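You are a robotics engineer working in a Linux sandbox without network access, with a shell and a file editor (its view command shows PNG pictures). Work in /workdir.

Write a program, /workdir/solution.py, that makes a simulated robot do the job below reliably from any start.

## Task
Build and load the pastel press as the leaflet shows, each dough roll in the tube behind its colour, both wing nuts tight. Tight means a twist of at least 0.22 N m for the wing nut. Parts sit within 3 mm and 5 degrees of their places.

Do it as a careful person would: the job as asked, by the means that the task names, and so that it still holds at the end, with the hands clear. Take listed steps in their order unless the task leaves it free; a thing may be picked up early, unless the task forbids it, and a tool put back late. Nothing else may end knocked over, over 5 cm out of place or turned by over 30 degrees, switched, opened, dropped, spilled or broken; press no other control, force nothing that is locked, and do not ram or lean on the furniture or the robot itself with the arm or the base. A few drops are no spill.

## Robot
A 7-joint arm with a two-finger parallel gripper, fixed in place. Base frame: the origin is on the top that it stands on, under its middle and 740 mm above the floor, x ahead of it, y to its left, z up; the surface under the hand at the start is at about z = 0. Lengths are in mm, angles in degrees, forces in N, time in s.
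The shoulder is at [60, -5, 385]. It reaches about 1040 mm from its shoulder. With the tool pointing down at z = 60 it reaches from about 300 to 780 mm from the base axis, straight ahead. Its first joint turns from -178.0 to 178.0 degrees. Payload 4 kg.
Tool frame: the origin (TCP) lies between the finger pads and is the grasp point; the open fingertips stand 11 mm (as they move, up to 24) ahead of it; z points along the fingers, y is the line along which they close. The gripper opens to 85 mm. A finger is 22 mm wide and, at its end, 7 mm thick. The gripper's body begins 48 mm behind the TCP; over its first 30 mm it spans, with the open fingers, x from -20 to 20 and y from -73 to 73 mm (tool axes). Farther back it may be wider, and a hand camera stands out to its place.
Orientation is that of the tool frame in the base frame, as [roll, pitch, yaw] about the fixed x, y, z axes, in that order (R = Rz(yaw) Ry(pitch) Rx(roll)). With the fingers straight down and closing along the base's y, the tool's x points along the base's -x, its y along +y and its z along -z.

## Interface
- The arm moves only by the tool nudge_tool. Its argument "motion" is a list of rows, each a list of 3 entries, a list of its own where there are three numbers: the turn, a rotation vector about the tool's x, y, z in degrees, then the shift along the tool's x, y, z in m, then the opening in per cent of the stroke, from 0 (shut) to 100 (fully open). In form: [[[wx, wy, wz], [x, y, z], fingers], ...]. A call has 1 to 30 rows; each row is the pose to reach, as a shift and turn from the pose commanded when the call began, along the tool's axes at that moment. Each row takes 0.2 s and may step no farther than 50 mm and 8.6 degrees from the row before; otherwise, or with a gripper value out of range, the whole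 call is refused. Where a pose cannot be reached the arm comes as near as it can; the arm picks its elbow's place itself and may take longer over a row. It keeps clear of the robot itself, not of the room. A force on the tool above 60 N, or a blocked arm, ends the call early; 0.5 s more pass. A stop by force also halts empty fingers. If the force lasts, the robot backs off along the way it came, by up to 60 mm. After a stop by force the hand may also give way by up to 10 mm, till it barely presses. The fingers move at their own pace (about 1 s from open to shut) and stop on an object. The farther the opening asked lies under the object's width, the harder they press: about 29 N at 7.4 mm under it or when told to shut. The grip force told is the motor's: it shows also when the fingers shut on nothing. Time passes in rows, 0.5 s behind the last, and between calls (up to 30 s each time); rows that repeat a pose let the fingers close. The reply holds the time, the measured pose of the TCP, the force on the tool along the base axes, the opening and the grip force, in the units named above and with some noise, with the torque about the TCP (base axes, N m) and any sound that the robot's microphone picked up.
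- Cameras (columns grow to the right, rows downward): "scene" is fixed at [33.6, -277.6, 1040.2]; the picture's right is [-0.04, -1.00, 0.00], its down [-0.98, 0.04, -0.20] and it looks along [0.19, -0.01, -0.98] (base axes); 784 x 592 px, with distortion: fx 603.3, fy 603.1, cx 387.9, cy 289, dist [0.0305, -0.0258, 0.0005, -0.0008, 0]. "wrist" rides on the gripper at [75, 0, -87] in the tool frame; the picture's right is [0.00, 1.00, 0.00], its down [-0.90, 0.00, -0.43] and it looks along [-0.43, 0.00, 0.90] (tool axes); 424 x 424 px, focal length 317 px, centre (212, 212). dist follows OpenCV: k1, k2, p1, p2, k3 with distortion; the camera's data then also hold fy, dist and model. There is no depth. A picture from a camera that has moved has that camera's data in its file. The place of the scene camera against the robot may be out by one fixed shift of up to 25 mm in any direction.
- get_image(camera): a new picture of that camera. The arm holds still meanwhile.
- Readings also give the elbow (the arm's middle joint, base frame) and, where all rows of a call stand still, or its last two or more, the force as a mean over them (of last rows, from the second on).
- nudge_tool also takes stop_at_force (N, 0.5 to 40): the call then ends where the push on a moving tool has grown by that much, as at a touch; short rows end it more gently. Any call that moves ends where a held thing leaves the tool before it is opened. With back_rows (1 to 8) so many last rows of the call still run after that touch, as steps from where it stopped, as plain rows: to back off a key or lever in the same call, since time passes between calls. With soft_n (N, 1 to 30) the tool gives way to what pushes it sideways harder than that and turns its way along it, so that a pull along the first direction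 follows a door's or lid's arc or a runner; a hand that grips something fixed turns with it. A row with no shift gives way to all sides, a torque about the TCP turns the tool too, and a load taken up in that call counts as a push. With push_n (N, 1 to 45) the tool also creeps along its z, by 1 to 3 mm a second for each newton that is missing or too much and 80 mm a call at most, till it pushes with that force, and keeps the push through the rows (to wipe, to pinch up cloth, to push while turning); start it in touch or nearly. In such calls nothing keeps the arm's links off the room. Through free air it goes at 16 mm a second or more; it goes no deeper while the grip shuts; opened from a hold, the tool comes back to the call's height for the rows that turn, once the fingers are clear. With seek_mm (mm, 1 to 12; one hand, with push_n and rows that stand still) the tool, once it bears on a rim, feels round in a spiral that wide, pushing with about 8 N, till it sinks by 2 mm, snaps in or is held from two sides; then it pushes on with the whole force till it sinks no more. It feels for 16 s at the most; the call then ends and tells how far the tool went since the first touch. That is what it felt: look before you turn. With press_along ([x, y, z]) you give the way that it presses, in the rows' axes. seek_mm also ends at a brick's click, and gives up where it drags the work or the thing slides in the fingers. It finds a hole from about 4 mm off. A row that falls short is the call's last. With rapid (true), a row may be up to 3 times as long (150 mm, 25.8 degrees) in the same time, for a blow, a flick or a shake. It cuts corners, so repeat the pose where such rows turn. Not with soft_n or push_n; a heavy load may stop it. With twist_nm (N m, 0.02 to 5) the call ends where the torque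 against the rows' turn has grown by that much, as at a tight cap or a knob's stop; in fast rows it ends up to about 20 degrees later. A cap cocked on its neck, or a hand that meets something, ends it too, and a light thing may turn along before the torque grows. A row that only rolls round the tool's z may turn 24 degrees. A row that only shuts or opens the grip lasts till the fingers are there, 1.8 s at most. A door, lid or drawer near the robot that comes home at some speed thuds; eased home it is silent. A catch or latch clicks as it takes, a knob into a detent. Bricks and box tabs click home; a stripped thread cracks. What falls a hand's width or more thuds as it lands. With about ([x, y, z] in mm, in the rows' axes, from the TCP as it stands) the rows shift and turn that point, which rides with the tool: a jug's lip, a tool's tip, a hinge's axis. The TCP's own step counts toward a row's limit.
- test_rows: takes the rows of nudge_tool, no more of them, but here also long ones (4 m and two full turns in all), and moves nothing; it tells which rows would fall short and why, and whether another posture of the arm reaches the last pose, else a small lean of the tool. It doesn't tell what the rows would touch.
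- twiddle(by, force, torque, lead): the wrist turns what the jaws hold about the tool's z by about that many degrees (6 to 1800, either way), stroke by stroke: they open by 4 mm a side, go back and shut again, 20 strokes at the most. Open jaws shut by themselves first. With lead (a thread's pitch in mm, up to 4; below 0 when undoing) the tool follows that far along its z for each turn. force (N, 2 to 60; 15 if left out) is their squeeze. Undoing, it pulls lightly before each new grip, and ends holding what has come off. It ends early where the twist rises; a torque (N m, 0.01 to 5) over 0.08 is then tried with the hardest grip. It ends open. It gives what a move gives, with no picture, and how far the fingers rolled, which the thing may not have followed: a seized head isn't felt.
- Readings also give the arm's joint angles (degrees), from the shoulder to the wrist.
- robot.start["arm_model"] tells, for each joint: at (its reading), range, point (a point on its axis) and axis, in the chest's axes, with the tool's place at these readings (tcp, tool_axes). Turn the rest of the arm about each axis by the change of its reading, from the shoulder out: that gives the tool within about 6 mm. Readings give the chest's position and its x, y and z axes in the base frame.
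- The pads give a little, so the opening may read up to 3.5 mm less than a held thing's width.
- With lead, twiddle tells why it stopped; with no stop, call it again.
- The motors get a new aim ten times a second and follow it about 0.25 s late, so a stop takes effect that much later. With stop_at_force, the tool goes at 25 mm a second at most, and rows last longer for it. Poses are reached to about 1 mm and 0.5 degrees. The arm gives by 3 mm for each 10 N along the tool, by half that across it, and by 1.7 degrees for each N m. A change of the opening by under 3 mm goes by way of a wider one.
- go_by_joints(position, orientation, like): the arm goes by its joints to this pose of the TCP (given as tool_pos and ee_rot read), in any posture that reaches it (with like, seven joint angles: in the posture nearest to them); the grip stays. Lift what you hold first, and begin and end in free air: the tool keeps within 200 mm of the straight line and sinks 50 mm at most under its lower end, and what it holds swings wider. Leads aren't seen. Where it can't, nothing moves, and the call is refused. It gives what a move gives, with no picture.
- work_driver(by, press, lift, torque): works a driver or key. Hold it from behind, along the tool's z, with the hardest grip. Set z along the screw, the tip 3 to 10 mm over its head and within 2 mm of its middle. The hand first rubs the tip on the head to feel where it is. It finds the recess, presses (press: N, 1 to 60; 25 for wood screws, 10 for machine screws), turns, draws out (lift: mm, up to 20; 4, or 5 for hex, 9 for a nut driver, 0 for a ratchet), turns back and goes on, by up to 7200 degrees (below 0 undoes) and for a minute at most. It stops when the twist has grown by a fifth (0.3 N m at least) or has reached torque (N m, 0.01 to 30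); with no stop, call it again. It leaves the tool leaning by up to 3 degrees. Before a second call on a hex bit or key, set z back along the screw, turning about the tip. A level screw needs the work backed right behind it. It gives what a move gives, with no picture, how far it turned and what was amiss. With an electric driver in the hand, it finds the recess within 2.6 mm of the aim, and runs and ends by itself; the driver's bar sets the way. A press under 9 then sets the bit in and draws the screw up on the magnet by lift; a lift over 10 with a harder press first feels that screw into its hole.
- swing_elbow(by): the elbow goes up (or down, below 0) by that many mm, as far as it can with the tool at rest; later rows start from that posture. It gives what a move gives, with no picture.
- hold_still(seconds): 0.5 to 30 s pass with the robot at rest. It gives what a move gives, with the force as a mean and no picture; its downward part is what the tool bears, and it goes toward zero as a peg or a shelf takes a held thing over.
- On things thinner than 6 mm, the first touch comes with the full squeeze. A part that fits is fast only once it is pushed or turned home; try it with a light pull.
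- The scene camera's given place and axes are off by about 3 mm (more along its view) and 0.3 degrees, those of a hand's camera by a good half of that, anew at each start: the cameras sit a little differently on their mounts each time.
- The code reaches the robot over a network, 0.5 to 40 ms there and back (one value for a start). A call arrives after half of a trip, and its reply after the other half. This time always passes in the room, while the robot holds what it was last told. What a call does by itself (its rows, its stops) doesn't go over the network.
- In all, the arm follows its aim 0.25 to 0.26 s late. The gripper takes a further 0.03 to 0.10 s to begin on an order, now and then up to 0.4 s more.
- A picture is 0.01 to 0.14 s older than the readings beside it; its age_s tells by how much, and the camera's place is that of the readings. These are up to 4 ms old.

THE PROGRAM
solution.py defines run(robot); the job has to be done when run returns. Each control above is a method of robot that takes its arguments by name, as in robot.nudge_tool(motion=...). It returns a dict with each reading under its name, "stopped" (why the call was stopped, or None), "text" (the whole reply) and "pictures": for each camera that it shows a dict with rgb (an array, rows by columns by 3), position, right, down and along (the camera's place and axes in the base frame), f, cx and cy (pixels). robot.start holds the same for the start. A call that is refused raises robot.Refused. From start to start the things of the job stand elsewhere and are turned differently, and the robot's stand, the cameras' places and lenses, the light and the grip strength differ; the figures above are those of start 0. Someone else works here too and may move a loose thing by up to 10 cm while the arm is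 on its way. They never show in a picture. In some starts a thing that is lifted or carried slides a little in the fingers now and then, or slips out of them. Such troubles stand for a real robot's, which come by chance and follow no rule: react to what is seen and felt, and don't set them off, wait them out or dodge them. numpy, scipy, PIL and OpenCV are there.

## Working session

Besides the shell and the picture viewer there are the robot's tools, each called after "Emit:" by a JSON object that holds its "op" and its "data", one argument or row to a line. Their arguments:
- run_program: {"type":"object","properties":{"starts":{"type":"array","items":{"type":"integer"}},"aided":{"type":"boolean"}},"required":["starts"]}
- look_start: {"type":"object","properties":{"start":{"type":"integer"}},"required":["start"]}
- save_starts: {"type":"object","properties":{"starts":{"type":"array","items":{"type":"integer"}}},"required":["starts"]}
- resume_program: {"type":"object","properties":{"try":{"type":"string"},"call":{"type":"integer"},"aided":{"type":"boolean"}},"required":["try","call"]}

Start 0 reads:
t: 0.0
tool_pos: [513.1, -178.8, 304.5]
ee_rot: [180.0, 0.0, -180.0]
contact_force: [0.1, 0.1, -0.1]
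wrist_torque: [0.02, 0.01, 0.0]
grip_width: 85.2
finger_force: 0.1
joint angles: [2.8, 32.5, 39.4, 88.0, -21.7, 67.3, -139.4]
elbow: [285.3, 3.0, 737.3]
chest position: [-0.2, 0.1, 384.7]
chest axes: [[1.0, 0.0004, 0.0], [-0.0004, 1.0, 0.0], [0.0, 0.0, 1.0]]
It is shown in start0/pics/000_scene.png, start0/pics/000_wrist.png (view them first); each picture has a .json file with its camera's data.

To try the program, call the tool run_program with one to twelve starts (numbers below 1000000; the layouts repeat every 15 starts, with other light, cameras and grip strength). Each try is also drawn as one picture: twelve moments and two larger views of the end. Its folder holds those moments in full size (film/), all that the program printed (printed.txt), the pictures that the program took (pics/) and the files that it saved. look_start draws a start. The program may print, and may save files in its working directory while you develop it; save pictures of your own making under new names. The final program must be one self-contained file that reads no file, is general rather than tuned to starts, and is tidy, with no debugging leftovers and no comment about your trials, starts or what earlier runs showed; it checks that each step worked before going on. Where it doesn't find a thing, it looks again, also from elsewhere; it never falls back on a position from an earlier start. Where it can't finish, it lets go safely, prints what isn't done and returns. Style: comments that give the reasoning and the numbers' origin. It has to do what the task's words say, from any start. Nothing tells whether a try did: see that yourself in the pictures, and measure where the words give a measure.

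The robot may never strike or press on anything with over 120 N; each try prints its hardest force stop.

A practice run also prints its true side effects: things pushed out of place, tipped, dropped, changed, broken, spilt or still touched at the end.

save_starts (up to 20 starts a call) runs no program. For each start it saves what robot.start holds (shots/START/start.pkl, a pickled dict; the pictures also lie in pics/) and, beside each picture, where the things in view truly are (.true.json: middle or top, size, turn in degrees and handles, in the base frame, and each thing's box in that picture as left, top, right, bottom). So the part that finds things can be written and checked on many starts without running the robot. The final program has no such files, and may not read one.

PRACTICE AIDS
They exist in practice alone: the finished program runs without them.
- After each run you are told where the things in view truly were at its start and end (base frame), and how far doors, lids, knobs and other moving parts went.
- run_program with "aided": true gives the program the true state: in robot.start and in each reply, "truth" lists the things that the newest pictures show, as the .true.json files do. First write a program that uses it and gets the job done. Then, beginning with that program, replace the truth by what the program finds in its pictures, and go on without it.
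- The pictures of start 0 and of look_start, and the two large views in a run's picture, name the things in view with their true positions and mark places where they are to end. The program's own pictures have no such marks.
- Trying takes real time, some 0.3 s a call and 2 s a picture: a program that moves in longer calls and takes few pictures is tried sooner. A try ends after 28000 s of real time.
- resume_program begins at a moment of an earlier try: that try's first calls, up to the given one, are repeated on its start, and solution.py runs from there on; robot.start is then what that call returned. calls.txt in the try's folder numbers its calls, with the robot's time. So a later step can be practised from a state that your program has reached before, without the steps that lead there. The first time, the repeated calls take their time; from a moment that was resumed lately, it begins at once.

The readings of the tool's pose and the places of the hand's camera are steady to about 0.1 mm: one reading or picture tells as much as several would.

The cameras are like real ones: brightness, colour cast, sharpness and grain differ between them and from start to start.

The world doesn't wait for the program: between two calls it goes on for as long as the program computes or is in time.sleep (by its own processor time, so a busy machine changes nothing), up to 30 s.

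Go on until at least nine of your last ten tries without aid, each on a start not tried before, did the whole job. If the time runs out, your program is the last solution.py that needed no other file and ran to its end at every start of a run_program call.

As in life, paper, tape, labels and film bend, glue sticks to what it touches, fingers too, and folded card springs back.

```bash
cd /workdir; ls -laR . | head -50; cat start0/pics/*.json; nproc; free -g; python3 -c "import numpy, scipy, cv2, PIL; print(numpy.__version__, scipy.__version__, cv2.__version__, PIL.__version__)"
```

```text
.:
total 16
drwxr-xr-x  4 agent agent 4096 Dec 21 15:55 .
drwxr-xr-x 22 root  root  4096 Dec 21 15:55 ..
drwxr-xr-x  2 agent agent 4096 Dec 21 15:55 pics
drwxr-xr-x  3 agent agent 4096 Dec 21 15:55 start0

./pics:
total 8
drwxr-xr-x 2 agent agent 4096 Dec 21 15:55 .
drwxr-xr-x 4 agent agent 4096 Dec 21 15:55 ..

./start0:
total 12
drwxr-xr-x 3 agent agent 4096 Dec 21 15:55 .
drwxr-xr-x 4 agent agent 4096 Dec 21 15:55 ..
drwxr-xr-x 2 agent agent 4096 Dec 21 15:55 pics

./start0/pics:
total 824
drwxr-xr-x 2 agent agent   4096 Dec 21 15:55 .
drwxr-xr-x 3 agent agent   4096 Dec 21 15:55 ..
-rw-r--r-- 1 agent agent    273 Jan  1  1970 000_scene.json
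-rw-r--r-- 1 agent agent 605806 Jan  1  1970 000_scene.png
-rw-r--r-- 1 agent agent    192 Jan  1  1970 000_wrist.json
-rw-r--r-- 1 agent agent 221043 Jan  1  1970 000_wrist.png
{"position": [33.6, -277.6, 1040.2], "right": [-0.0403, -0.9992, 0.0], "down": [-0.98, 0.0395, -0.195], "along": [0.1949, -0.0079, -0.9808], "f": 603.3, "cx": 387.9, "cy": 289.0, "fy": 603.1, "dist": [0.0305, -0.0258, 0.0005, -0.0008, 0], "model": "radial", "age_s": 0.066}{"position": [437.4, -178.9, 391.9], "right": [-0.0017, 1.0, 0.002], "down": [0.9024, 0.0007, 0.4309], "along": [0.4309, 0.0024, -0.9024], "f": 316.7, "cx": 212.0, "cy": 212.0, "age_s": 0.033}2
               total        used        free      shared  buff/cache   available
Mem:               3           0           3           0           0           3
Swap:              0           0           0
2.3.5 1.16.1 4.12.0 12.3.0
```

View /workdir/start0/pics/000_scene.png

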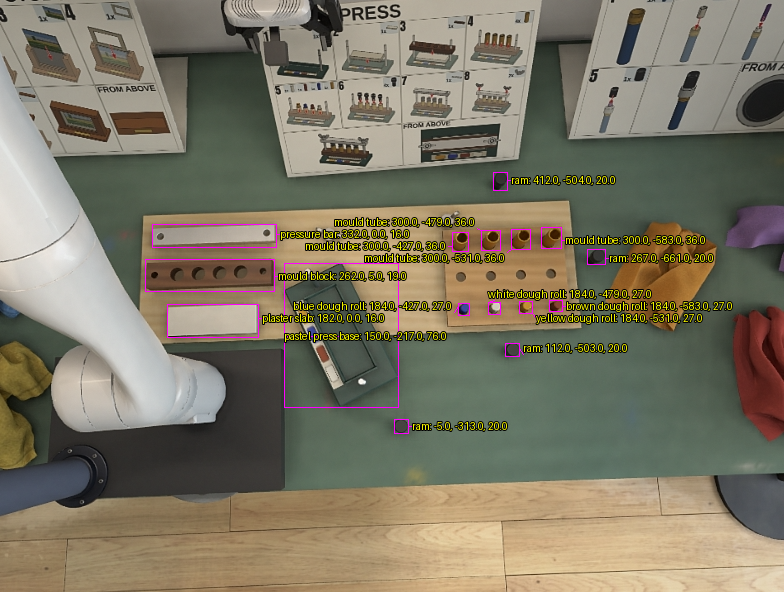

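View /workdir/start0/pics/000_wrist.png

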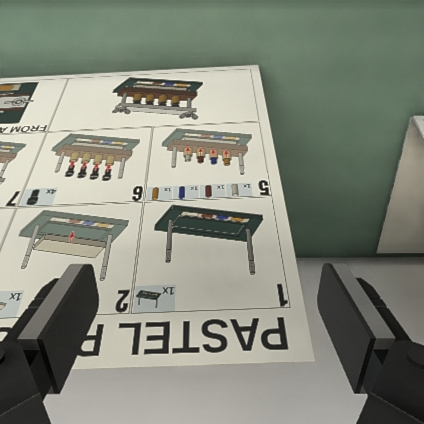

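Emit:
{"op": "save_starts", "data": {
  "starts": [0,1,2,3,4,5,6,7,8,9,10,11,12,13,14]
}}

```text
shots/0: start.pkl, pics/000_scene.true.json, pics/000_wrist.true.json
shots/1: start.pkl, pics/000_scene.true.json, pics/000_wrist.true.json
shots/2: start.pkl, pics/000_scene.true.json, pics/000_wrist.true.json
shots/3: start.pkl, pics/000_scene.true.json, pics/000_wrist.true.json
shots/4: start.pkl, pics/000_scene.true.json, pics/000_wrist.true.json
shots/5: start.pkl, pics/000_scene.true.json, pics/000_wrist.true.json
shots/6: start.pkl, pics/000_scene.true.json, pics/000_wrist.true.json
shots/7: start.pkl, pics/000_scene.true.json, pics/000_wrist.true.json
shots/8: start.pkl, pics/000_scene.true.json, pics/000_wrist.true.json
shots/9: start.pkl, pics/000_scene.true.json, pics/000_wrist.true.json
shots/10: start.pkl, pics/000_scene.true.json, pics/000_wrist.true.json
shots/11: start.pkl, pics/000_scene.true.json, pics/000_wrist.true.json
shots/12: start.pkl, pics/000_scene.true.json, pics/000_wrist.true.json
shots/13: start.pkl, pics/000_scene.true.json, pics/000_wrist.true.json
shots/14: start.pkl, pics/000_scene.true.json, pics/000_wrist.true.json
```

```bash
cd /workdir; ls -la shots/0 shots/0/pics; cat shots/0/pics/000_scene.true.json; echo; cat shots/0/pics/000_wrist.true.json; python3 -c "
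import pickle
d=pickle.load(open('shots/0/start.pkl','rb'))
for k,v in d.items():
    if k=='pictures':
        for c,p in v.items(): print(c,{a:(b if a!='rgb' else b.shape) for a,b in p.items()})
    else: print(k,v)
"
```

```text
shots/0:
total 1904
drwxr-xr-x  3 agent agent    4096 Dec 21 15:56 .
drwxr-xr-x 17 agent agent    4096 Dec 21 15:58 ..
drwxr-xr-x  2 agent agent    4096 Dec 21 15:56 pics
-rw-r--r--  1 agent agent 1934508 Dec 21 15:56 start.pkl

shots/0/pics:
total 844
drwxr-xr-x 2 agent agent   4096 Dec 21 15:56 .
drwxr-xr-x 3 agent agent   4096 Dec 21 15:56 ..
-rw-r--r-- 1 agent agent    273 Jan  1  1970 000_scene.json
-rw-r--r-- 1 agent agent 607278 Jan  1  1970 000_scene.png
-rw-r--r-- 1 agent agent   2690 Jan  1  1970 000_scene.true.json
-rw-r--r-- 1 agent agent    192 Jan  1  1970 000_wrist.json
-rw-r--r-- 1 agent agent 228798 Jan  1  1970 000_wrist.png
-rw-r--r-- 1 agent agent   2226 Jan  1  1970 000_wrist.true.json
{"time_s": 0.0, "things": [{"name": "pastel press base", "centre": [150.0, -217.0, 76.0], "size": [220.0, 110.0, 140.0], "yaw": -156.0, "tilt": 2, "foot_top_z": [2.0, 150.0], "box": [284, 263, 398, 407]}, {"name": "plaster slab", "centre": [182.0, 0.0, 16.0], "size": [150.0, 50.0, 16.0], "yaw": -90.0, "tilt": 0, "foot_top_z": [8.0, 24.0], "box": [167, 304, 258, 337]}, {"name": "mould block", "centre": [262.0, 5.0, 19.0], "size": [212.0, 44.0, 22.0], "yaw": -90.0, "tilt": 0, "foot_top_z": [8.0, 30.0], "box": [145, 259, 274, 291]}, {"name": "pressure bar", "centre": [332.0, 0.0, 16.0], "size": [212.0, 30.0, 16.0], "yaw": -90.0, "tilt": 0, "foot_top_z": [8.0, 24.0], "box": [152, 224, 276, 247]}, {"name": "mould tube", "centre": [300.0, -427.0, 36.0], "size": [22.0, 22.0, 55.0], "yaw": -90.0, "tilt": 0, "foot_top_z": [8.0, 63.0], "box": [452, 232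, 468, 251]}, {"name": "yellow dough roll", "centre": [184.0, -531.0, 27.0], "size": [15.0, 15.0, 38.0], "yaw": -90.0, "tilt": 0, "foot_top_z": [8.0, 46.0], "box": [519, 301, 532, 313]}, {"name": "ram", "centre": [-5.0, -313.0, 20.0], "size": [22.0, 22.0, 40.0], "yaw": 93.0, "tilt": 0, "foot_top_z": [0.0, 40.0], "box": [394, 419, 408, 433]}, {"name": "mould tube", "centre": [300.0, -479.0, 36.0], "size": [22.0, 22.0, 55.0], "yaw": -90.0, "tilt": 0, "foot_top_z": [8.0, 63.0], "box": [481, 230, 500, 250]}, {"name": "blue dough roll", "centre": [184.0, -427.0, 27.0], "size": [15.0, 15.0, 38.0], "yaw": -90.0, "tilt": 0, "foot_top_z": [8.0, 46.0], "box": [458, 303, 469, 315]}, {"name": "ram", "centre": [112.0, -503.0, 20.0], "size": [22.0, 22.0, 40.0], "yaw": -40.0, "tilt": 0, "foot_top_z": [0.0, 40.0], "box": [505, 343, 519, 356]}, {"name": "mould tube", "centre": [300.0, -531.0, 36.0], "size": [22.0, 22.0, 55.0], "yaw": -90.0, "tilt": 0, "foot_top_z": [8.0, 63.0], "box": [511, 229, 530, 249]}, {"name": "brown dough roll", "centre": [184.0, -583.0, 27.0], "size": [15.0, 15.0, 38.0], "yaw": -90.0, "tilt": 0, "foot_top_z": [8.0, 46.0], "box": [549, 300, 562, 311]}, {"name": "ram", "centre": [412.0, -504.0, 20.0], "size": [22.0, 22.0, 40.0], "yaw": -103.0, "tilt": 0, "foot_top_z": [0.0, 40.0], "box": [493, 172, 507, 190]}, {"name": "mould tube", "centre": [300.0, -583.0, 36.0], "size": [22.0, 22.0, 55.0], "yaw": -90.0, "tilt": 0, "foot_top_z": [8.0, 63.0], "box": [541, 227, 561, 248]}, {"name": "white dough roll", "centre": [184.0, -479.0, 27.0], "size": [15.0, 15.0, 38.0], "yaw": -90.0, "tilt": 0, "foot_top_z": [8.0, 46.0], "box": [488, 302, 500, 314]}, {"name": "ram", "centre": [267.0, -661.0, 20.0], "size": [22.0, 22.0, 40.0], "yaw": -126.0, "tilt": 0, "foot_top_z": [0.0, 40.0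], "box": [587, 249, 605, 264]}]}
{"time_s": 0.0, "things": [{"name": "pastel press base", "centre": [150.0, -217.0, 76.0], "size": [220.0, 110.0, 140.0], "yaw": -156.0, "tilt": 2, "foot_top_z": [2.0, 150.0]}, {"name": "plaster slab", "centre": [182.0, 0.0, 16.0], "size": [150.0, 50.0, 16.0], "yaw": -90.0, "tilt": 0, "foot_top_z": [8.0, 24.0]}, {"name": "mould block", "centre": [262.0, 5.0, 19.0], "size": [212.0, 44.0, 22.0], "yaw": -90.0, "tilt": 0, "foot_top_z": [8.0, 30.0]}, {"name": "pressure bar", "centre": [332.0, 0.0, 16.0], "size": [212.0, 30.0, 16.0], "yaw": -90.0, "tilt": 0, "foot_top_z": [8.0, 24.0]}, {"name": "mould tube", "centre": [300.0, -427.0, 36.0], "size": [22.0, 22.0, 55.0], "yaw": -90.0, "tilt": 0, "foot_top_z": [8.0, 63.0]}, {"name": "yellow dough roll", "centre": [184.0, -531.0, 27.0], "size": [15.0, 15.0, 38.0], "yaw": -90.0, "tilt": 0, "foot_top_z": [8.0, 46.0]}, {"name": "ram", "centre": [-5.0, -313.0, 20.0], "size": [22.0, 22.0, 40.0], "yaw": 93.0, "tilt": 0, "foot_top_z": [0.0, 40.0]}, {"name": "mould tube", "centre": [300.0, -479.0, 36.0], "size": [22.0, 22.0, 55.0], "yaw": -90.0, "tilt": 0, "foot_top_z": [8.0, 63.0]}, {"name": "blue dough roll", "centre": [184.0, -427.0, 27.0], "size": [15.0, 15.0, 38.0], "yaw": -90.0, "tilt": 0, "foot_top_z": [8.0, 46.0]}, {"name": "ram", "centre": [112.0, -503.0, 20.0], "size": [22.0, 22.0, 40.0], "yaw": -40.0, "tilt": 0, "foot_top_z": [0.0, 40.0]}, {"name": "mould tube", "centre": [300.0, -531.0, 36.0], "size": [22.0, 22.0, 55.0], "yaw": -90.0, "tilt": 0, "foot_top_z": [8.0, 63.0]}, {"name": "brown dough roll", "centre": [184.0, -583.0, 27.0], "size": [15.0, 15.0, 38.0], "yaw": -90.0, "tilt": 0, "foot_top_z": [8.0, 46.0]}, {"name": "ram", "centre": [412.0, -504.0, 20.0], "size": [22.0, 22.0, 40.0], "yaw":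 -103.0, "tilt": 0, "foot_top_z": [0.0, 40.0]}, {"name": "mould tube", "centre": [300.0, -583.0, 36.0], "size": [22.0, 22.0, 55.0], "yaw": -90.0, "tilt": 0, "foot_top_z": [8.0, 63.0]}, {"name": "white dough roll", "centre": [184.0, -479.0, 27.0], "size": [15.0, 15.0, 38.0], "yaw": -90.0, "tilt": 0, "foot_top_z": [8.0, 46.0]}, {"name": "ram", "centre": [267.0, -661.0, 20.0], "size": [22.0, 22.0, 40.0], "yaw": -126.0, "tilt": 0, "foot_top_z": [0.0, 40.0]}]}stopped None
text t: 0.0
tool_pos: [513.1, -178.8, 304.5]
ee_rot: [180.0, 0.0, -180.0]
contact_force: [0.1, 0.1, -0.1]
wrist_torque: [0.02, 0.01, 0.0]
grip_width: 85.2
finger_force: 0.1
joint angles: [2.8, 32.5, 39.4, 88.0, -21.7, 67.3, -139.4]
elbow: [285.3, 3.0, 737.3]
chest position: [-0.2, 0.1, 384.7]
chest axes: [[1.0, 0.0004, 0.0], [-0.0004, 1.0, 0.0], [0.0, 0.0, 1.0]]
t 0.0
tool_pos [513.1, -178.8, 304.5]
ee_rot [180.0, 0.0, -180.0]
contact_force [0.1, 0.1, -0.1]
wrist_torque [0.02, 0.01, 0.0]
grip_width 85.2
finger_force 0.1
joint angles [2.8, 32.5, 39.4, 88.0, -21.7, 67.3, -139.4]
elbow [285.3, 3.0, 737.3]
chest position [-0.2, 0.1, 384.7]
chest axes [[1.0, 0.0004, 0.0], [-0.0004, 1.0, 0.0], [0.0, 0.0, 1.0]]
scene {'position': array([  33.6, -277.6, 1040.2]), 'right': array([-0.0403, -0.9992,  0.    ]), 'down': array([-0.98  ,  0.0395, -0.195 ]), 'along': array([ 0.1949, -0.0079, -0.9808]), 'f': 603.3, 'cx': 387.9, 'cy': 289.0, 'fy': 603.1, 'dist': array([ 0.0305, -0.0258,  0.0005, -0.0008,  0.    ]), 'model': 'radial', 'age_s': 0.066, 'rgb': (592, 784, 3)}
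wrist {'position': array([ 437.4, -178.9,  391.9]), 'right': array([-0.0017,  1.    ,  0.002 ]), 'down': array([9.024e-01, 7.000e-04, 4.309e-01]), 'along': array([ 0.4309,  0.0024, -0.9024]), 'f': 316.7, 'cx': 212.0, 'cy': 212.0, 'age_s': 0.033, 'rgb': (424, 424, 3)}
arm_model {'at': [2.8, 32.5, 39.38, 88.03, -21.69, 67.29, -139.36], 'range': [[-175.0, 175.0], [-126.0, 126.0], [-175.0, 175.0], [2.0, 145.0], [-175.0, 175.0], [-117.0, 117.0], [-175.0, 175.0]], 'point': [[60.0, 0.0, -128.3], [60.3, -5.4, 0.0], [173.5, -6.2, 177.5], [289.5, 4.4, 352.7], [438.6, -115.7, 270.1], [512.9, -179.2, 229.2], [513.0, -179.1, 61.7]], 'axis': [[0.0, 0.0, 1.0], [-0.0488, 0.9988, 0.0], [-0.5366, -0.0262, -0.8434], [0.4967, 0.7982, -0.3409], [-0.7001, 0.6006, 0.3861], [0.6511, 0.759, 0.0001], [0.0, -0.0001, 1.0]], 'slides': [False, False, False, False, False, False, False], 'tcp': [513.0, -179.1, -80.3], 'tool_axes': [[-1.0, -0.0003, 0.0], [-0.0003, 1.0, 0.0001], [0.0, 0.0001, -1.0]]}
```

```bash
cd /workdir; mkdir -p v; python3 -c "
from PIL import Image
for g in range(4):
    W=Image.new('RGB',(784*2,592*2))
    for i in range(4):
        s=g*4+i
        if s>14: break
        W.paste(Image.open(f'shots/{s}/pics/000_scene.png'),((i%2)*784,(i//2)*592))
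    W.save(f'v/m{g}.png')
im=Image.open('shots/0/pics/000_scene.png')
im.crop((120,150,640,450)).resize((1560,900),Image.LANCZOS).save('v/c0.png')
im.crop((250,0,560,190)).resize((1550,950),Image.LANCZOS).save('v/c1.png')
"
```

```text
(no output)
```

View /workdir/v/c0.png

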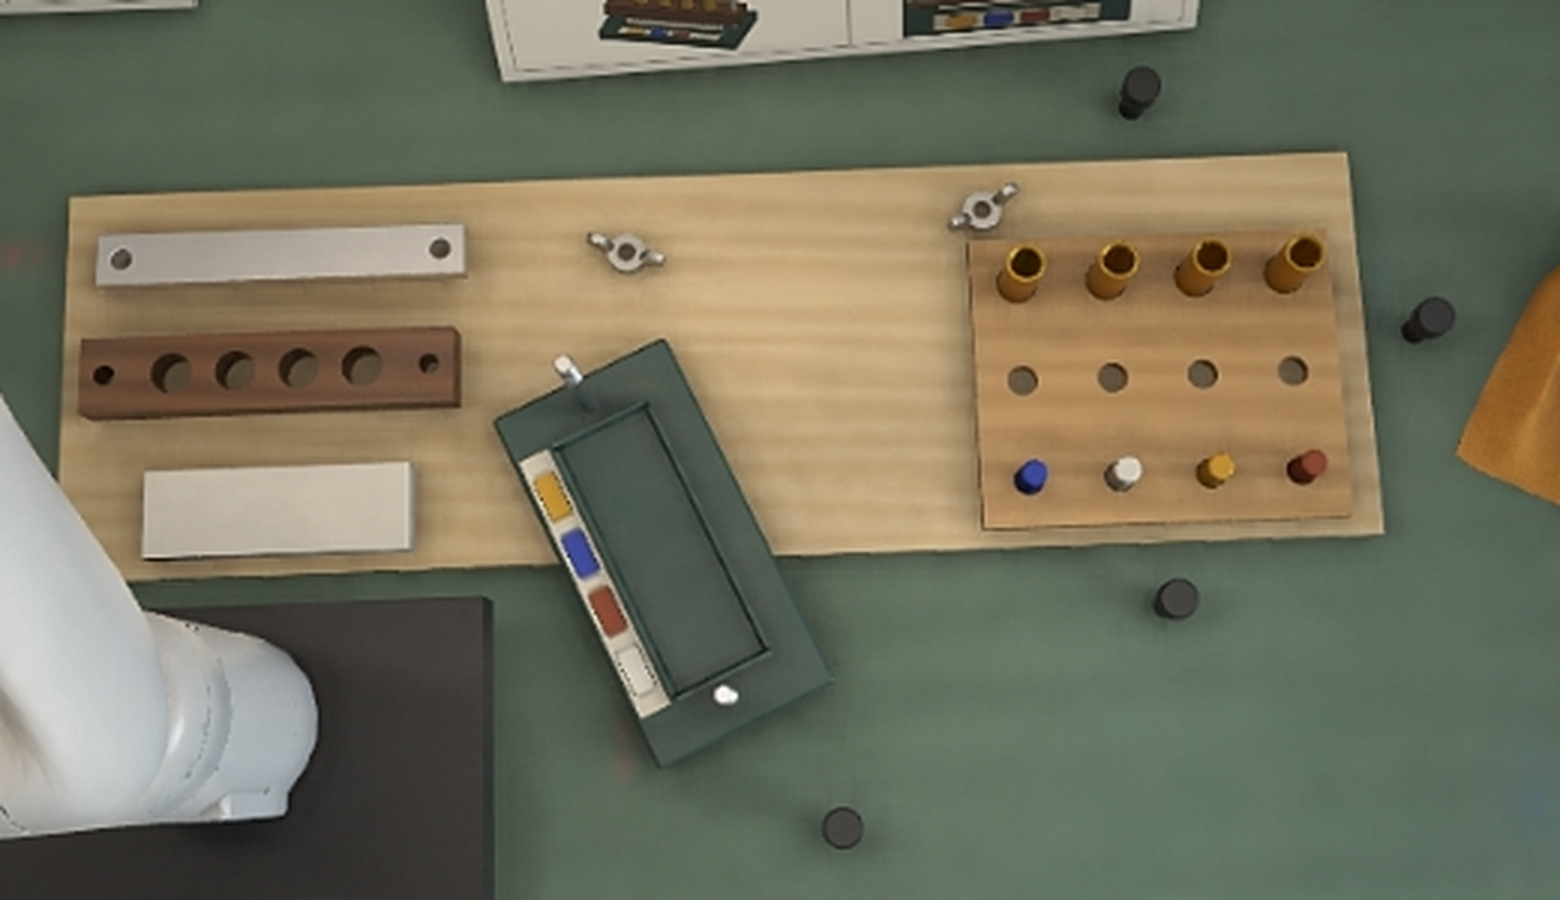

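View /workdir/v/m0.png

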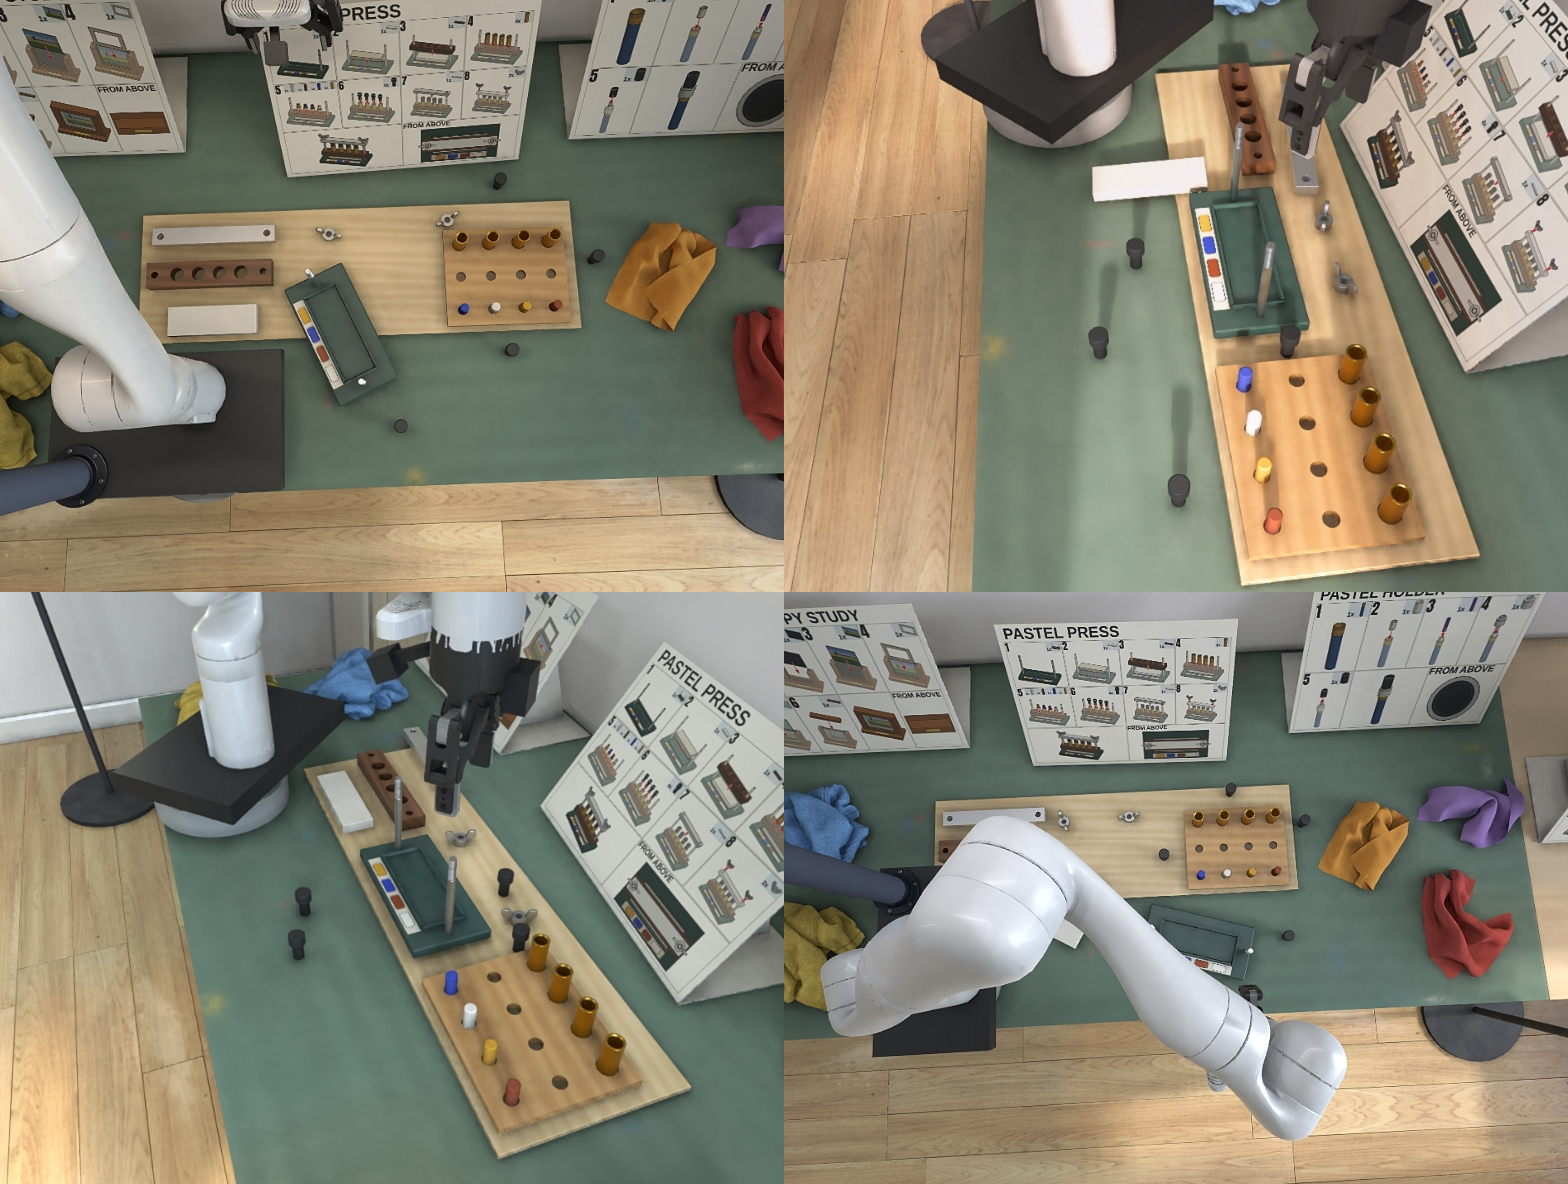

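View /workdir/v/m1.png

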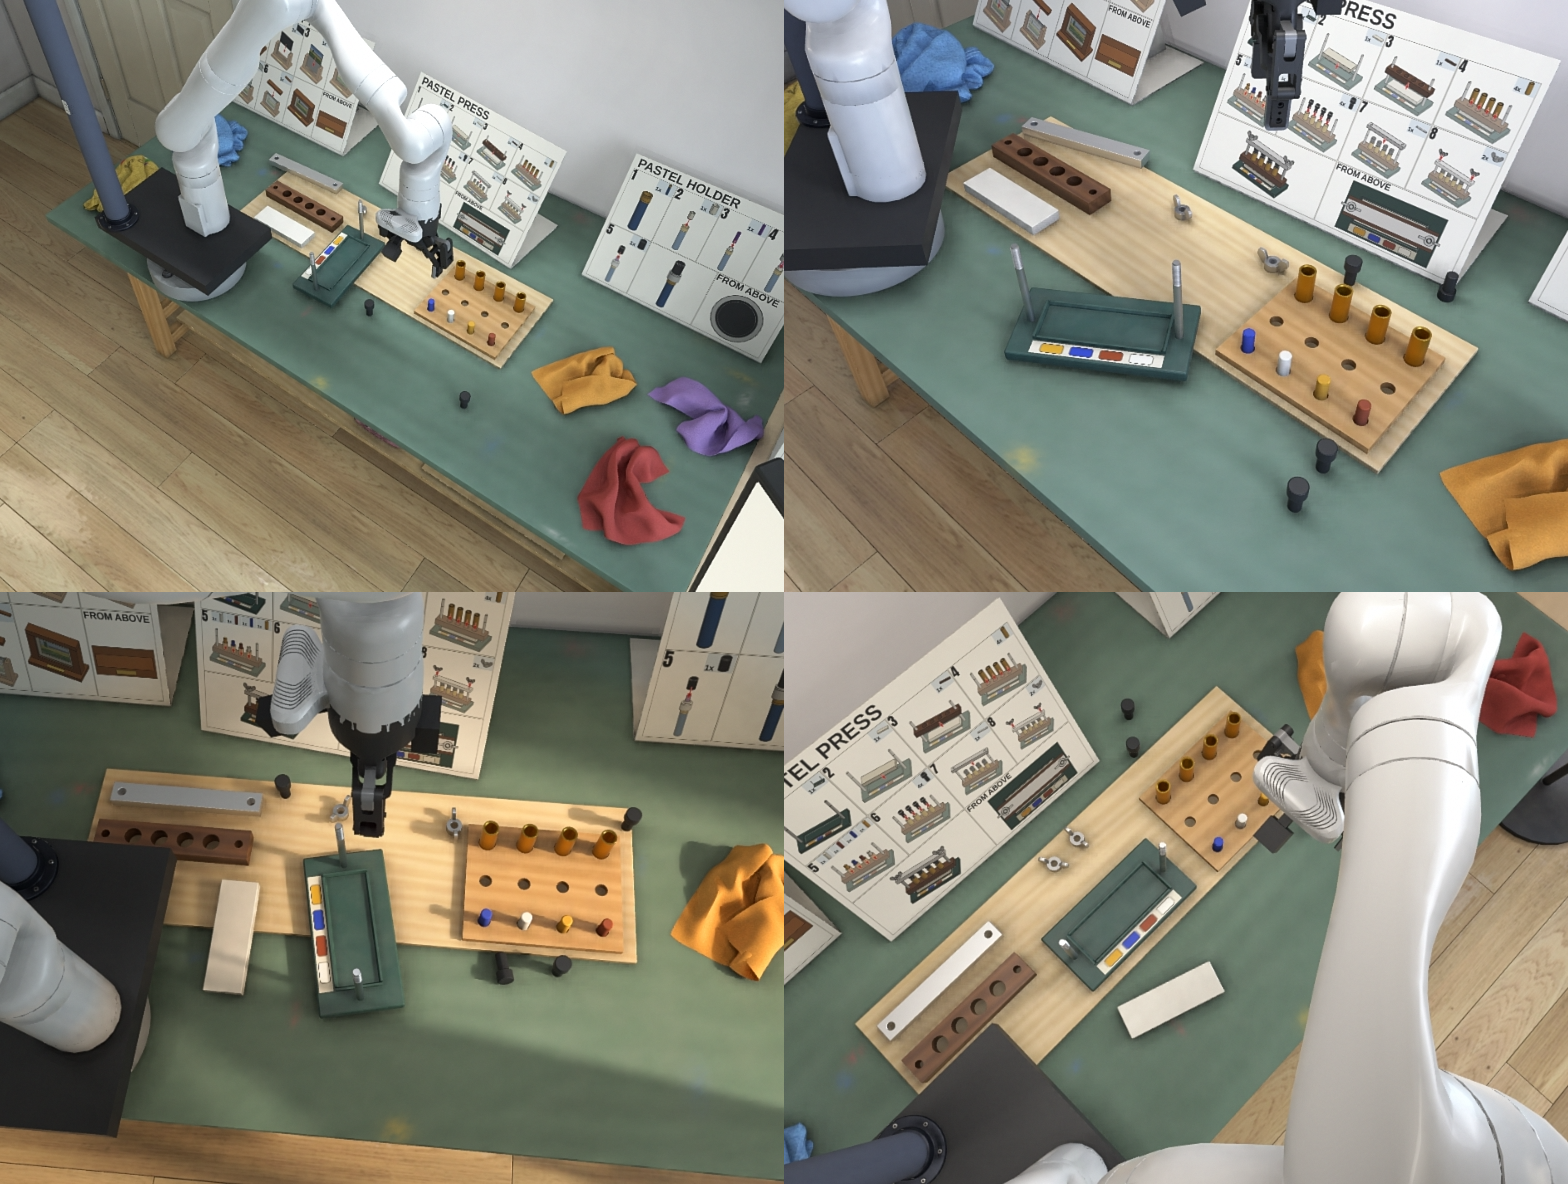

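View /workdir/v/m2.png

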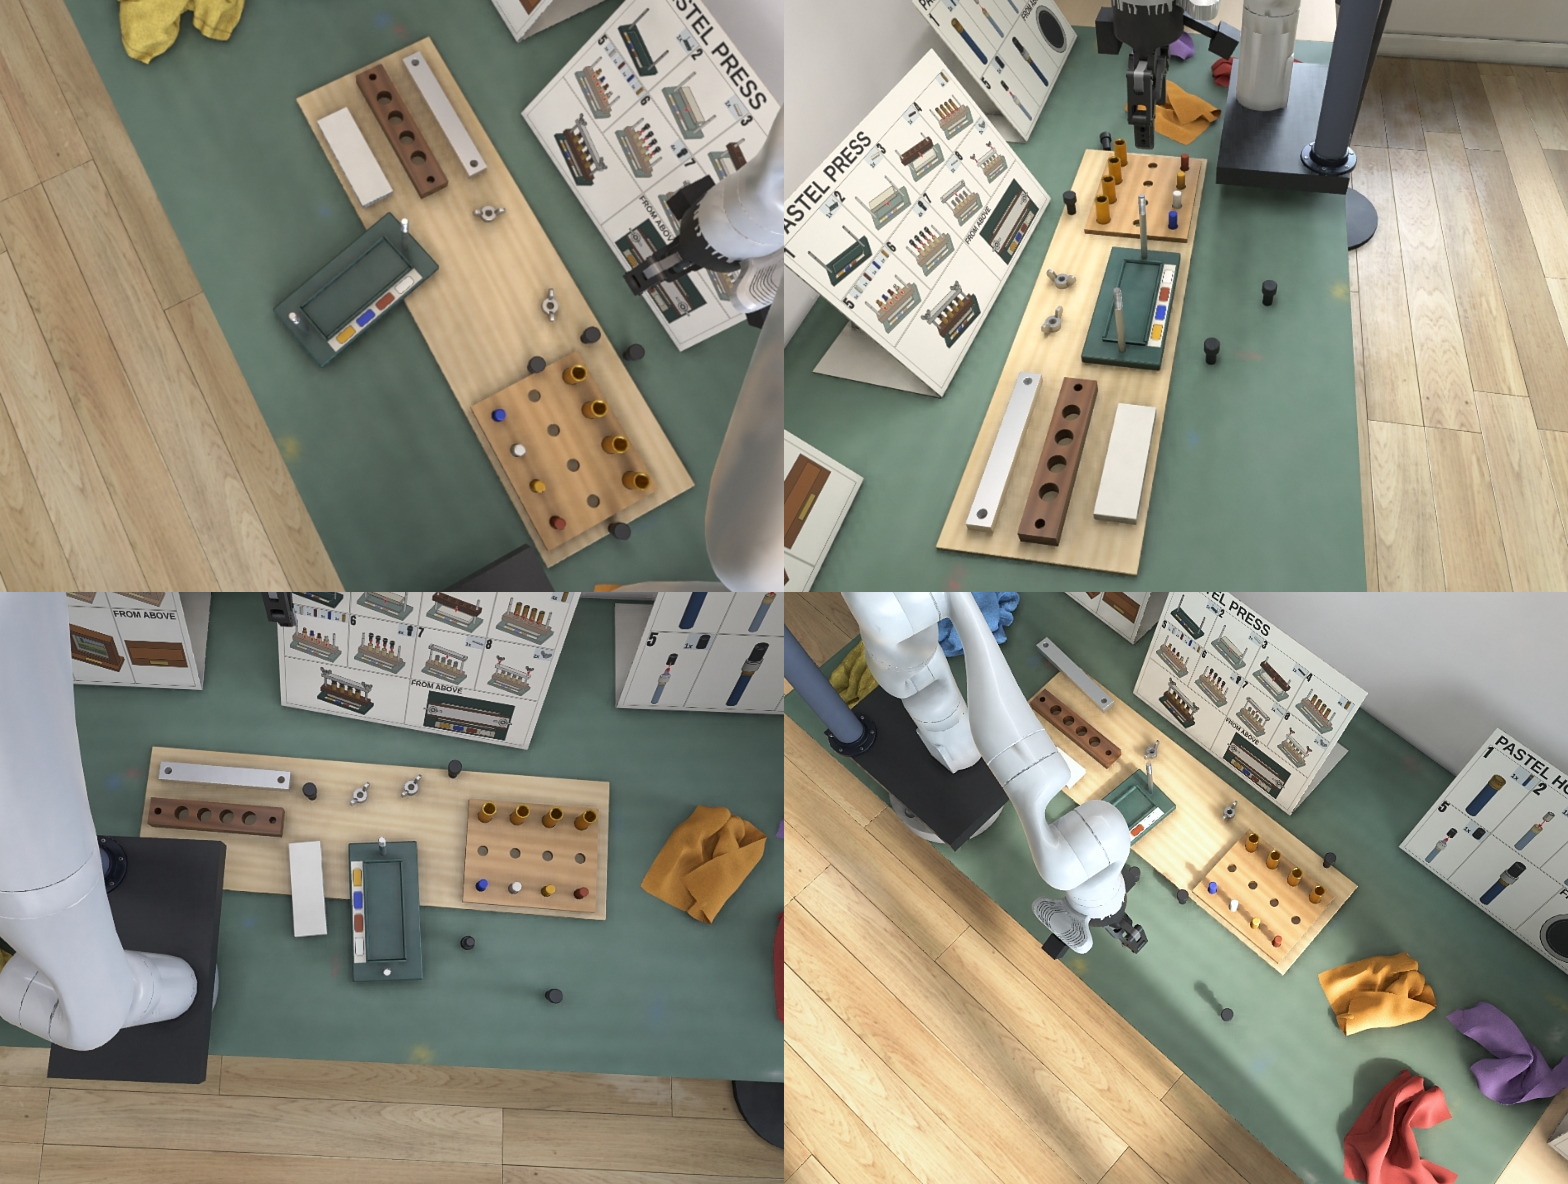

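View /workdir/v/m3.png

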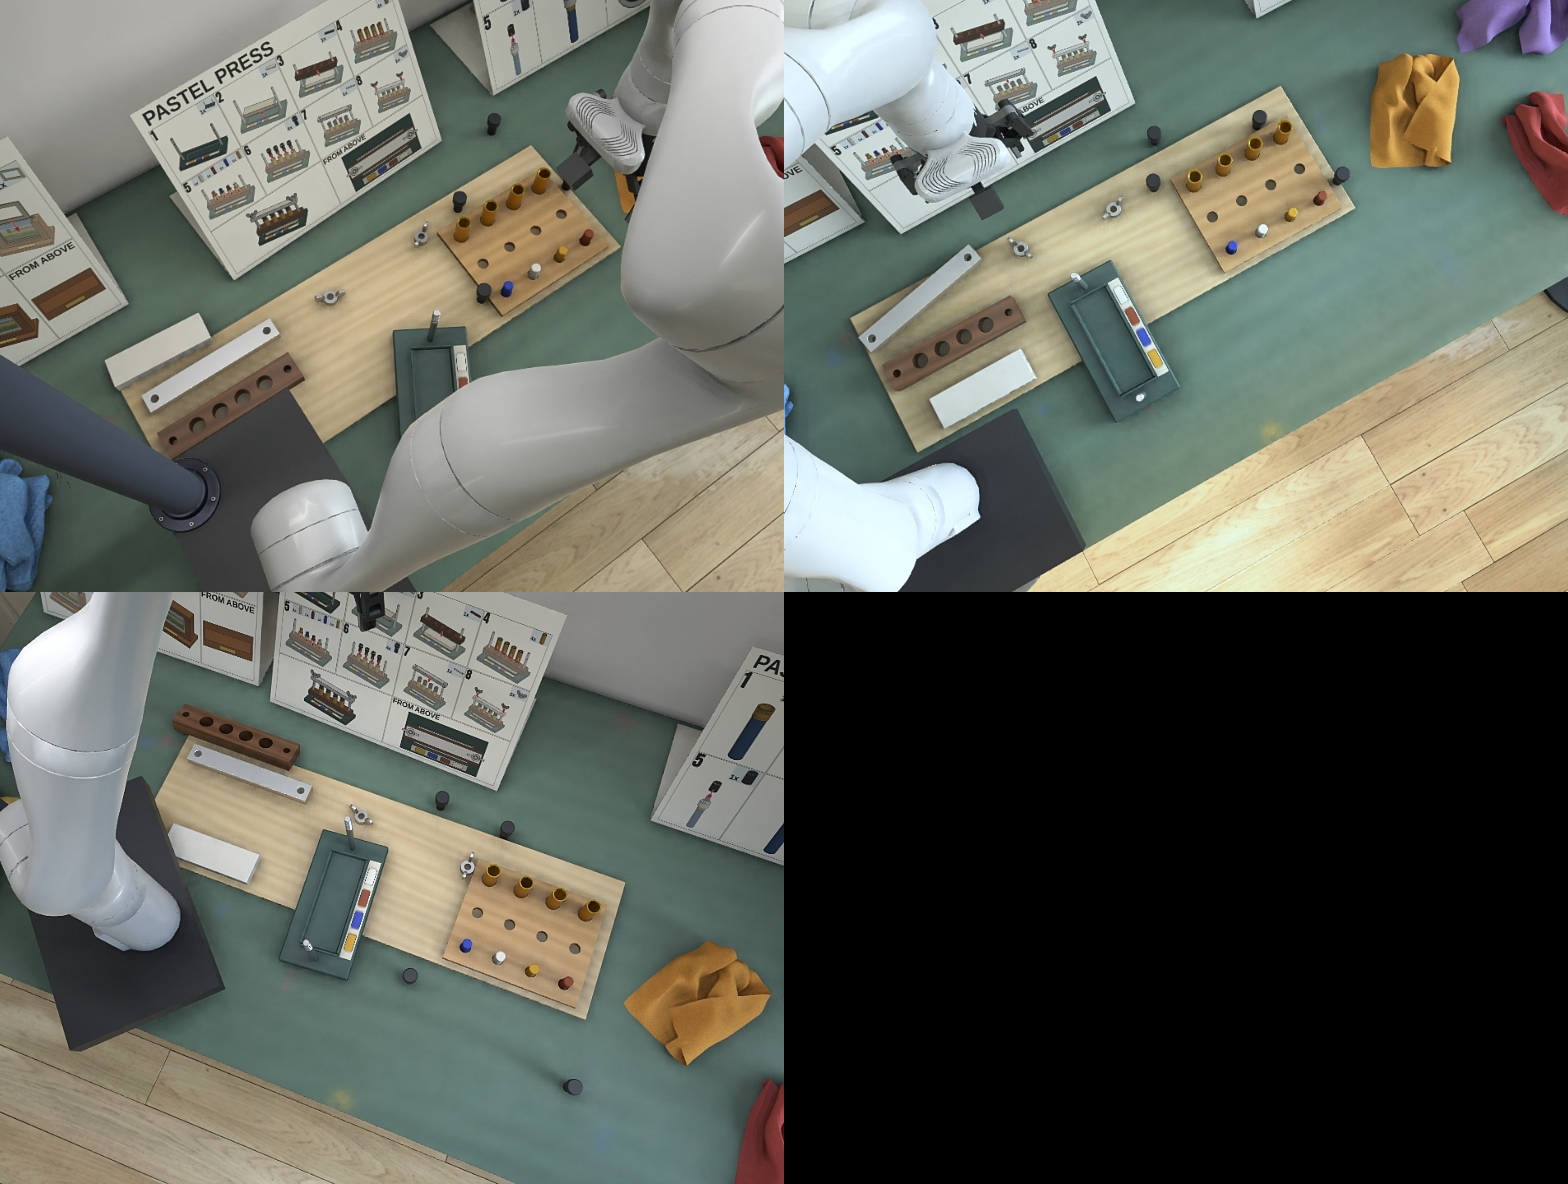

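```bash
cd /workdir; python3 -c "
import pickle,json,numpy as np
np.set_printoptions(precision=2,suppress=True,linewidth=200)
for s in range(15):
    d=pickle.load(open(f'shots/{s}/start.pkl','rb'))
    p=d['pictures']['scene'];w=d['pictures']['wrist']
    print(s,d['tool_pos'],d['ee_rot'],d['joint angles'],d['chest position'],'sc',p['position'],p['rgb'].shape,p['f'],'wr',w['rgb'].shape,w['f'], 'dist' in w)
    t=json.load(open(f'shots/{s}/pics/000_scene.true.json'))['things']
    print('    ',' | '.join('%s %s %d %d'%(x['name'].split()[-1],[int(v) for v in x['centre']],x['yaw'],x['tilt']) for x in t if x['name'].split()[-1] in('base','slab','block','bar')))
    print('     rams',[[int(v) for v in x['centre']] for x in t if x['name']=='ram'],'tube0',[[int(v) for v in x['centre']] for x in t if x['name']=='mould tube'][::3])
"
```

```text
0 [513.1, -178.8, 304.5] [180.0, 0.0, -180.0] [2.8, 32.5, 39.4, 88.0, -21.7, 67.3, -139.4] [-0.2, 0.1, 384.7] sc [  33.6 -277.6 1040.2] (592, 784, 3) 603.3 wr (424, 424, 3) 316.7 False
     base [150, -217, 76] -156 2 | slab [182, 0, 16] -90 0 | block [262, 5, 19] -90 0 | bar [332, 0, 16] -90 0
     rams [[-5, -313, 20], [112, -503, 20], [412, -504, 20], [267, -661, 20]] tube0 [[300, -427, 36], [300, -583, 36]]
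1 [487.2, -124.9, 305.0] [180.0, 0.0, -180.0] [15.9, 29.2, 48.6, 96.7, -23.8, 65.0, -140.7] [0.0, 0.0, 384.9] sc [ 722.9 -631.1  764. ] (592, 784, 3) 796.8 wr (424, 424, 3) 316.7 False
     base [401, -94, 78] -45 0 | slab [222, -58, 14] -138 4 | block [252, 118, 19] -45 0 | bar [332, 134, 16] 128 0
     rams [[347, -300, 20], [523, -383, 20], [295, -175, 20], [513, -173, 28]] tube0 [[585, -161, 36], [695, -271, 36]]
2 [494.2, -226.4, 306.4] [-180.0, 0.1, -180.0] [-10.2, 30.6, 27.7, 87.1, -15.0, 65.9, -139.3] [-0.1, -0.1, 384.9] sc [ 662.4 -787.8  672.7] (592, 784, 3) 701.1 wr (424, 424, 3) 316.7 False
     base [401, -94, 78] -45 0 | slab [199, 58, 16] -45 0 | block [252, 118, 19] -45 0 | bar [279, 232, 16] 132 0
     rams [[299, -259, 20], [504, -42, 28], [266, -186, 20], [555, -136, 28]] tube0 [[585, -161, 36], [695, -271, 36]]
3 [567.8, -102.9, 255.8] [180.0, 0.0, -180.0] [14.0, 41.3, 44.7, 85.7, -30.6, 65.7, -143.8] [-0.1, 0.1, 384.7] sc [ 449.5   18.4 1071.1] (592, 784, 3) 512.7 wr (424, 424, 3) 316.7 False
     base [512, 49, 70] -16 0 | slab [277, 125, 14] -120 5 | block [95, 262, 19] 0 0 | bar [100, 332, 16] 0 0
     rams [[696, 50, 20], [600, 362, 28], [453, 229, 28], [750, 288, 20]] tube0 [[527, 300, 36], [683, 300, 36]]
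4 [105.8, -533.2, 271.7] [-180.0, 0.0, -180.0] [-75.1, 37.5, 17.6, 79.8, -11.7, 64.5, -85.6] [-0.1, 0.2, 384.7] sc [ -736.9 -1064.2  1420.4] (592, 784, 3) 805.8 wr (424, 424, 3) 316.7 False
     base [181, -276, 77] -177 1 | slab [200, -92, 16] -91 0 | block [280, -88, 19] -91 0 | bar [376, -14, 16] -87 0
     rams [[325, -293, 28], [117, -409, 20], [40, -707, 20], [340, -462, 28]] tube0 [[314, -520, 36], [312, -676, 36]]
5 [507.9, -193.1, 333.7] [180.0, 0.0, -180.0] [-0.4, 30.3, 37.0, 84.7, -18.7, 71.3, -140.3] [0.1, -0.0, 384.8] sc [ 374.8 -851.3  743.4] (592, 784, 3) 805.8 wr (424, 424, 3) 316.7 False
     base [331, -204, 74] -14 2 | slab [199, 58, 16] -45 0 | block [252, 118, 19] -45 0 | bar [303, 197, 16] -29 0
     rams [[526, -444, 20], [564, -400, 20], [651, -129, 28], [773, -155, 20]] tube0 [[585, -161, 36], [695, -271, 36]]
6 [388.6, 186.5, 352.6] [-180.0, 0.0, 179.9] [-1.8, 17.0, -40.2, 101.2, 11.9, 66.1, 138.0] [-0.0, 0.1, 384.9] sc [ 418.7 -175.5  983.4] (592, 784, 3) 772.9 wr (424, 424, 3) 316.7 False
     base [354, 154, 76] -77 1 | slab [197, 134, 15] -91 5 | block [95, 262, 19] 0 0 | bar [100, 332, 16] 0 0
     rams [[236, 356, 28], [628, 127, 20], [555, 124, 10], [722, 346, 28]] tube0 [[527, 300, 36], [683, 300, 36]]
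7 [536.7, 85.0, 343.3] [-180.0, 0.1, -180.0] [-21.2, 37.3, -55.3, 82.1, 30.8, 76.5, 144.3] [-0.0, -0.2, 384.8] sc [ 251.6   -6.5 1040.8] (592, 784, 3) 699.9 wr (424, 424, 3) 316.7 False
     base [350, 217, 78] 0 0 | slab [312, 73, 8] -19 0 | block [95, 262, 19] 0 0 | bar [100, 332, 16] 0 0
     rams [[593, 443, 20], [552, 391, 20], [666, 113, 10], [786, 143, 20]] tube0 [[527, 300, 36], [683, 300, 36]]
8 [330.2, -392.7, 271.3] [180.0, 0.0, 180.0] [-53.2, 30.0, 3.6, 92.3, -2.2, 57.7, -122.5] [-0.2, -0.1, 384.9] sc [ 276.5  -22.8 1038.7] (592, 784, 3) 737.2 wr (424, 424, 3) 316.7 False
     base [520, -91, 74] -77 2 | slab [700, -182, 16] 180 0 | block [705, -262, 19] 180 0 | bar [700, -332, 16] 180 0
     rams [[308, -261, 28], [261, -391, 20], [73, -249, 28], [309, -348, 28]] tube0 [[273, -300, 36], [117, -300, 36]]
9 [189.4, 418.9, 320.1] [180.0, 0.0, -179.9] [68.2, 22.5, -6.3, 94.9, 2.7, 62.7, 104.8] [-0.1, 0.0, 384.9] sc [  53.4 1109.   768.9] (592, 784, 3) 677.7 wr (424, 424, 3) 316.7 False
     base [217, 450, 78] -90 0 | slab [182, 700, 16] -90 0 | block [262, 705, 19] -90 0 | bar [332, 700, 16] -90 0
     rams [[360, 252, 28], [22, 405, 20], [95, 525, 20], [342, 49, 10]] tube0 [[300, 273, 36], [300, 117, 36]]
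10 [236.2, 490.9, 316.5] [179.9, 0.0, 179.9] [69.3, 32.8, -1.4, 78.2, 0.8, 69.0, 109.2] [-0.0, 0.1, 385.0] sc [ 359.    33.9 1013.3] (592, 784, 3) 633.7 wr (424, 424, 3) 316.7 False
     base [367, 129, 75] -85 3 | slab [242, 162, 16] -83 0 | block [89, 272, 19] -2 0 | bar [96, 341, 16] -2 0
     rams [[239, 317, 28], [501, 88, 20], [468, 365, 28], [632, 12, 20]] tube0 [[522, 294, 36], [678, 289, 36]]
11 [-37.8, -492.5, 319.8] [180.0, 0.0, 180.0] [-99.3, 30.1, 3.4, 82.3, -1.8, 67.7, -77.0] [-0.1, -0.0, 384.7] sc [-199.3 -747.2 1367.1] (592, 784, 3) 748.9 wr (424, 424, 3) 316.7 False
     base [164, -297, 77] -6 1 | slab [182, -100, 16] -90 0 | block [262, -95, 19] -90 0 | bar [354, -5, 16] -95 0
     rams [[108, -398, 20], [371, -658, 28], [20, -701, 20], [134, -496, 20]] tube0 [[300, -527, 36], [300, -683, 36]]
12 [541.6, 149.6, 322.2] [-180.0, 0.0, 179.9] [-9.6, 38.7, -48.2, 80.3, 29.0, 73.8, 139.6] [0.0, 0.1, 384.8] sc [  75.4  -61.  1043.2] (592, 784, 3) 725.2 wr (424, 424, 3) 316.7 False
     base [288, 103, 75] 59 2 | slab [-5, 397, 13] 176 9 | block [45, 262, 19] 0 0 | bar [50, 332, 16] 0 0
     rams [[442, 198, 28], [644, 438, 20], [676, 280, 28], [505, 346, 28]] tube0 [[477, 300, 36], [633, 300, 36]]
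13 [374.3, -262.2, 278.5] [-180.0, 0.0, -180.0] [-31.4, 21.9, 11.7, 105.0, -5.4, 53.7, -134.6] [0.0, -0.1, 384.8] sc [  29.9 -347.9 1053.8] (592, 784, 3) 688.4 wr (424, 424, 3) 316.7 False
     base [144, -292, 76] 0 1 | slab [176, -89, 16] -89 0 | block [256, -83, 19] -89 0 | bar [342, -68, 16] -77 0
     rams [[326, -459, 28], [336, -650, 28], [198, -715, 28], [394, -498, 20]] tube0 [[298, -514, 36], [299, -670, 36]]
14 [478.3, 217.1, 319.6] [-180.0, 0.0, -180.0] [6.2, 30.3, -33.2, 87.9, 17.4, 67.0, 137.4] [0.0, 0.1, 384.8] sc [ 288.4 -344.1 1032.4] (592, 784, 3) 673.7 wr (424, 424, 3) 316.7 False
     base [312, -62, 77] 50 1 | slab [164, 93, 16] -45 0 | block [274, 272, 17] -45 16 | bar [270, 199, 16] -45 0
     rams [[537, 24, 20], [371, -215, 20], [609, -64, 20], [517, -451, 20]] tube0 [[549, -125, 36], [660, -235, 36]]
```

Emit:
{"op": "look_start", "data": {
  "start": 5
}}

```text
t: 0.0
tool_pos: [507.9, -193.1, 333.7]
ee_rot: [180.0, 0.0, -180.0]
contact_force: [0.0, 0.7, -0.1]
wrist_torque: [0.02, 0.05, -0.01]
grip_width: 85.4
finger_force: 0.1
joint angles: [-0.4, 30.3, 37.0, 84.7, -18.7, 71.3, -140.3]
elbow: [275.3, -12.2, 747.8]
chest position: [0.1, -0.0, 384.8]
chest axes: [[1.0, 0.0, 0.0], [0.0, 1.0, 0.0], [0.0, 0.0, 1.0]]
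pictures: runs/002_start5/pics/000_scene.png, runs/002_start5/pics/000_wrist.png
```

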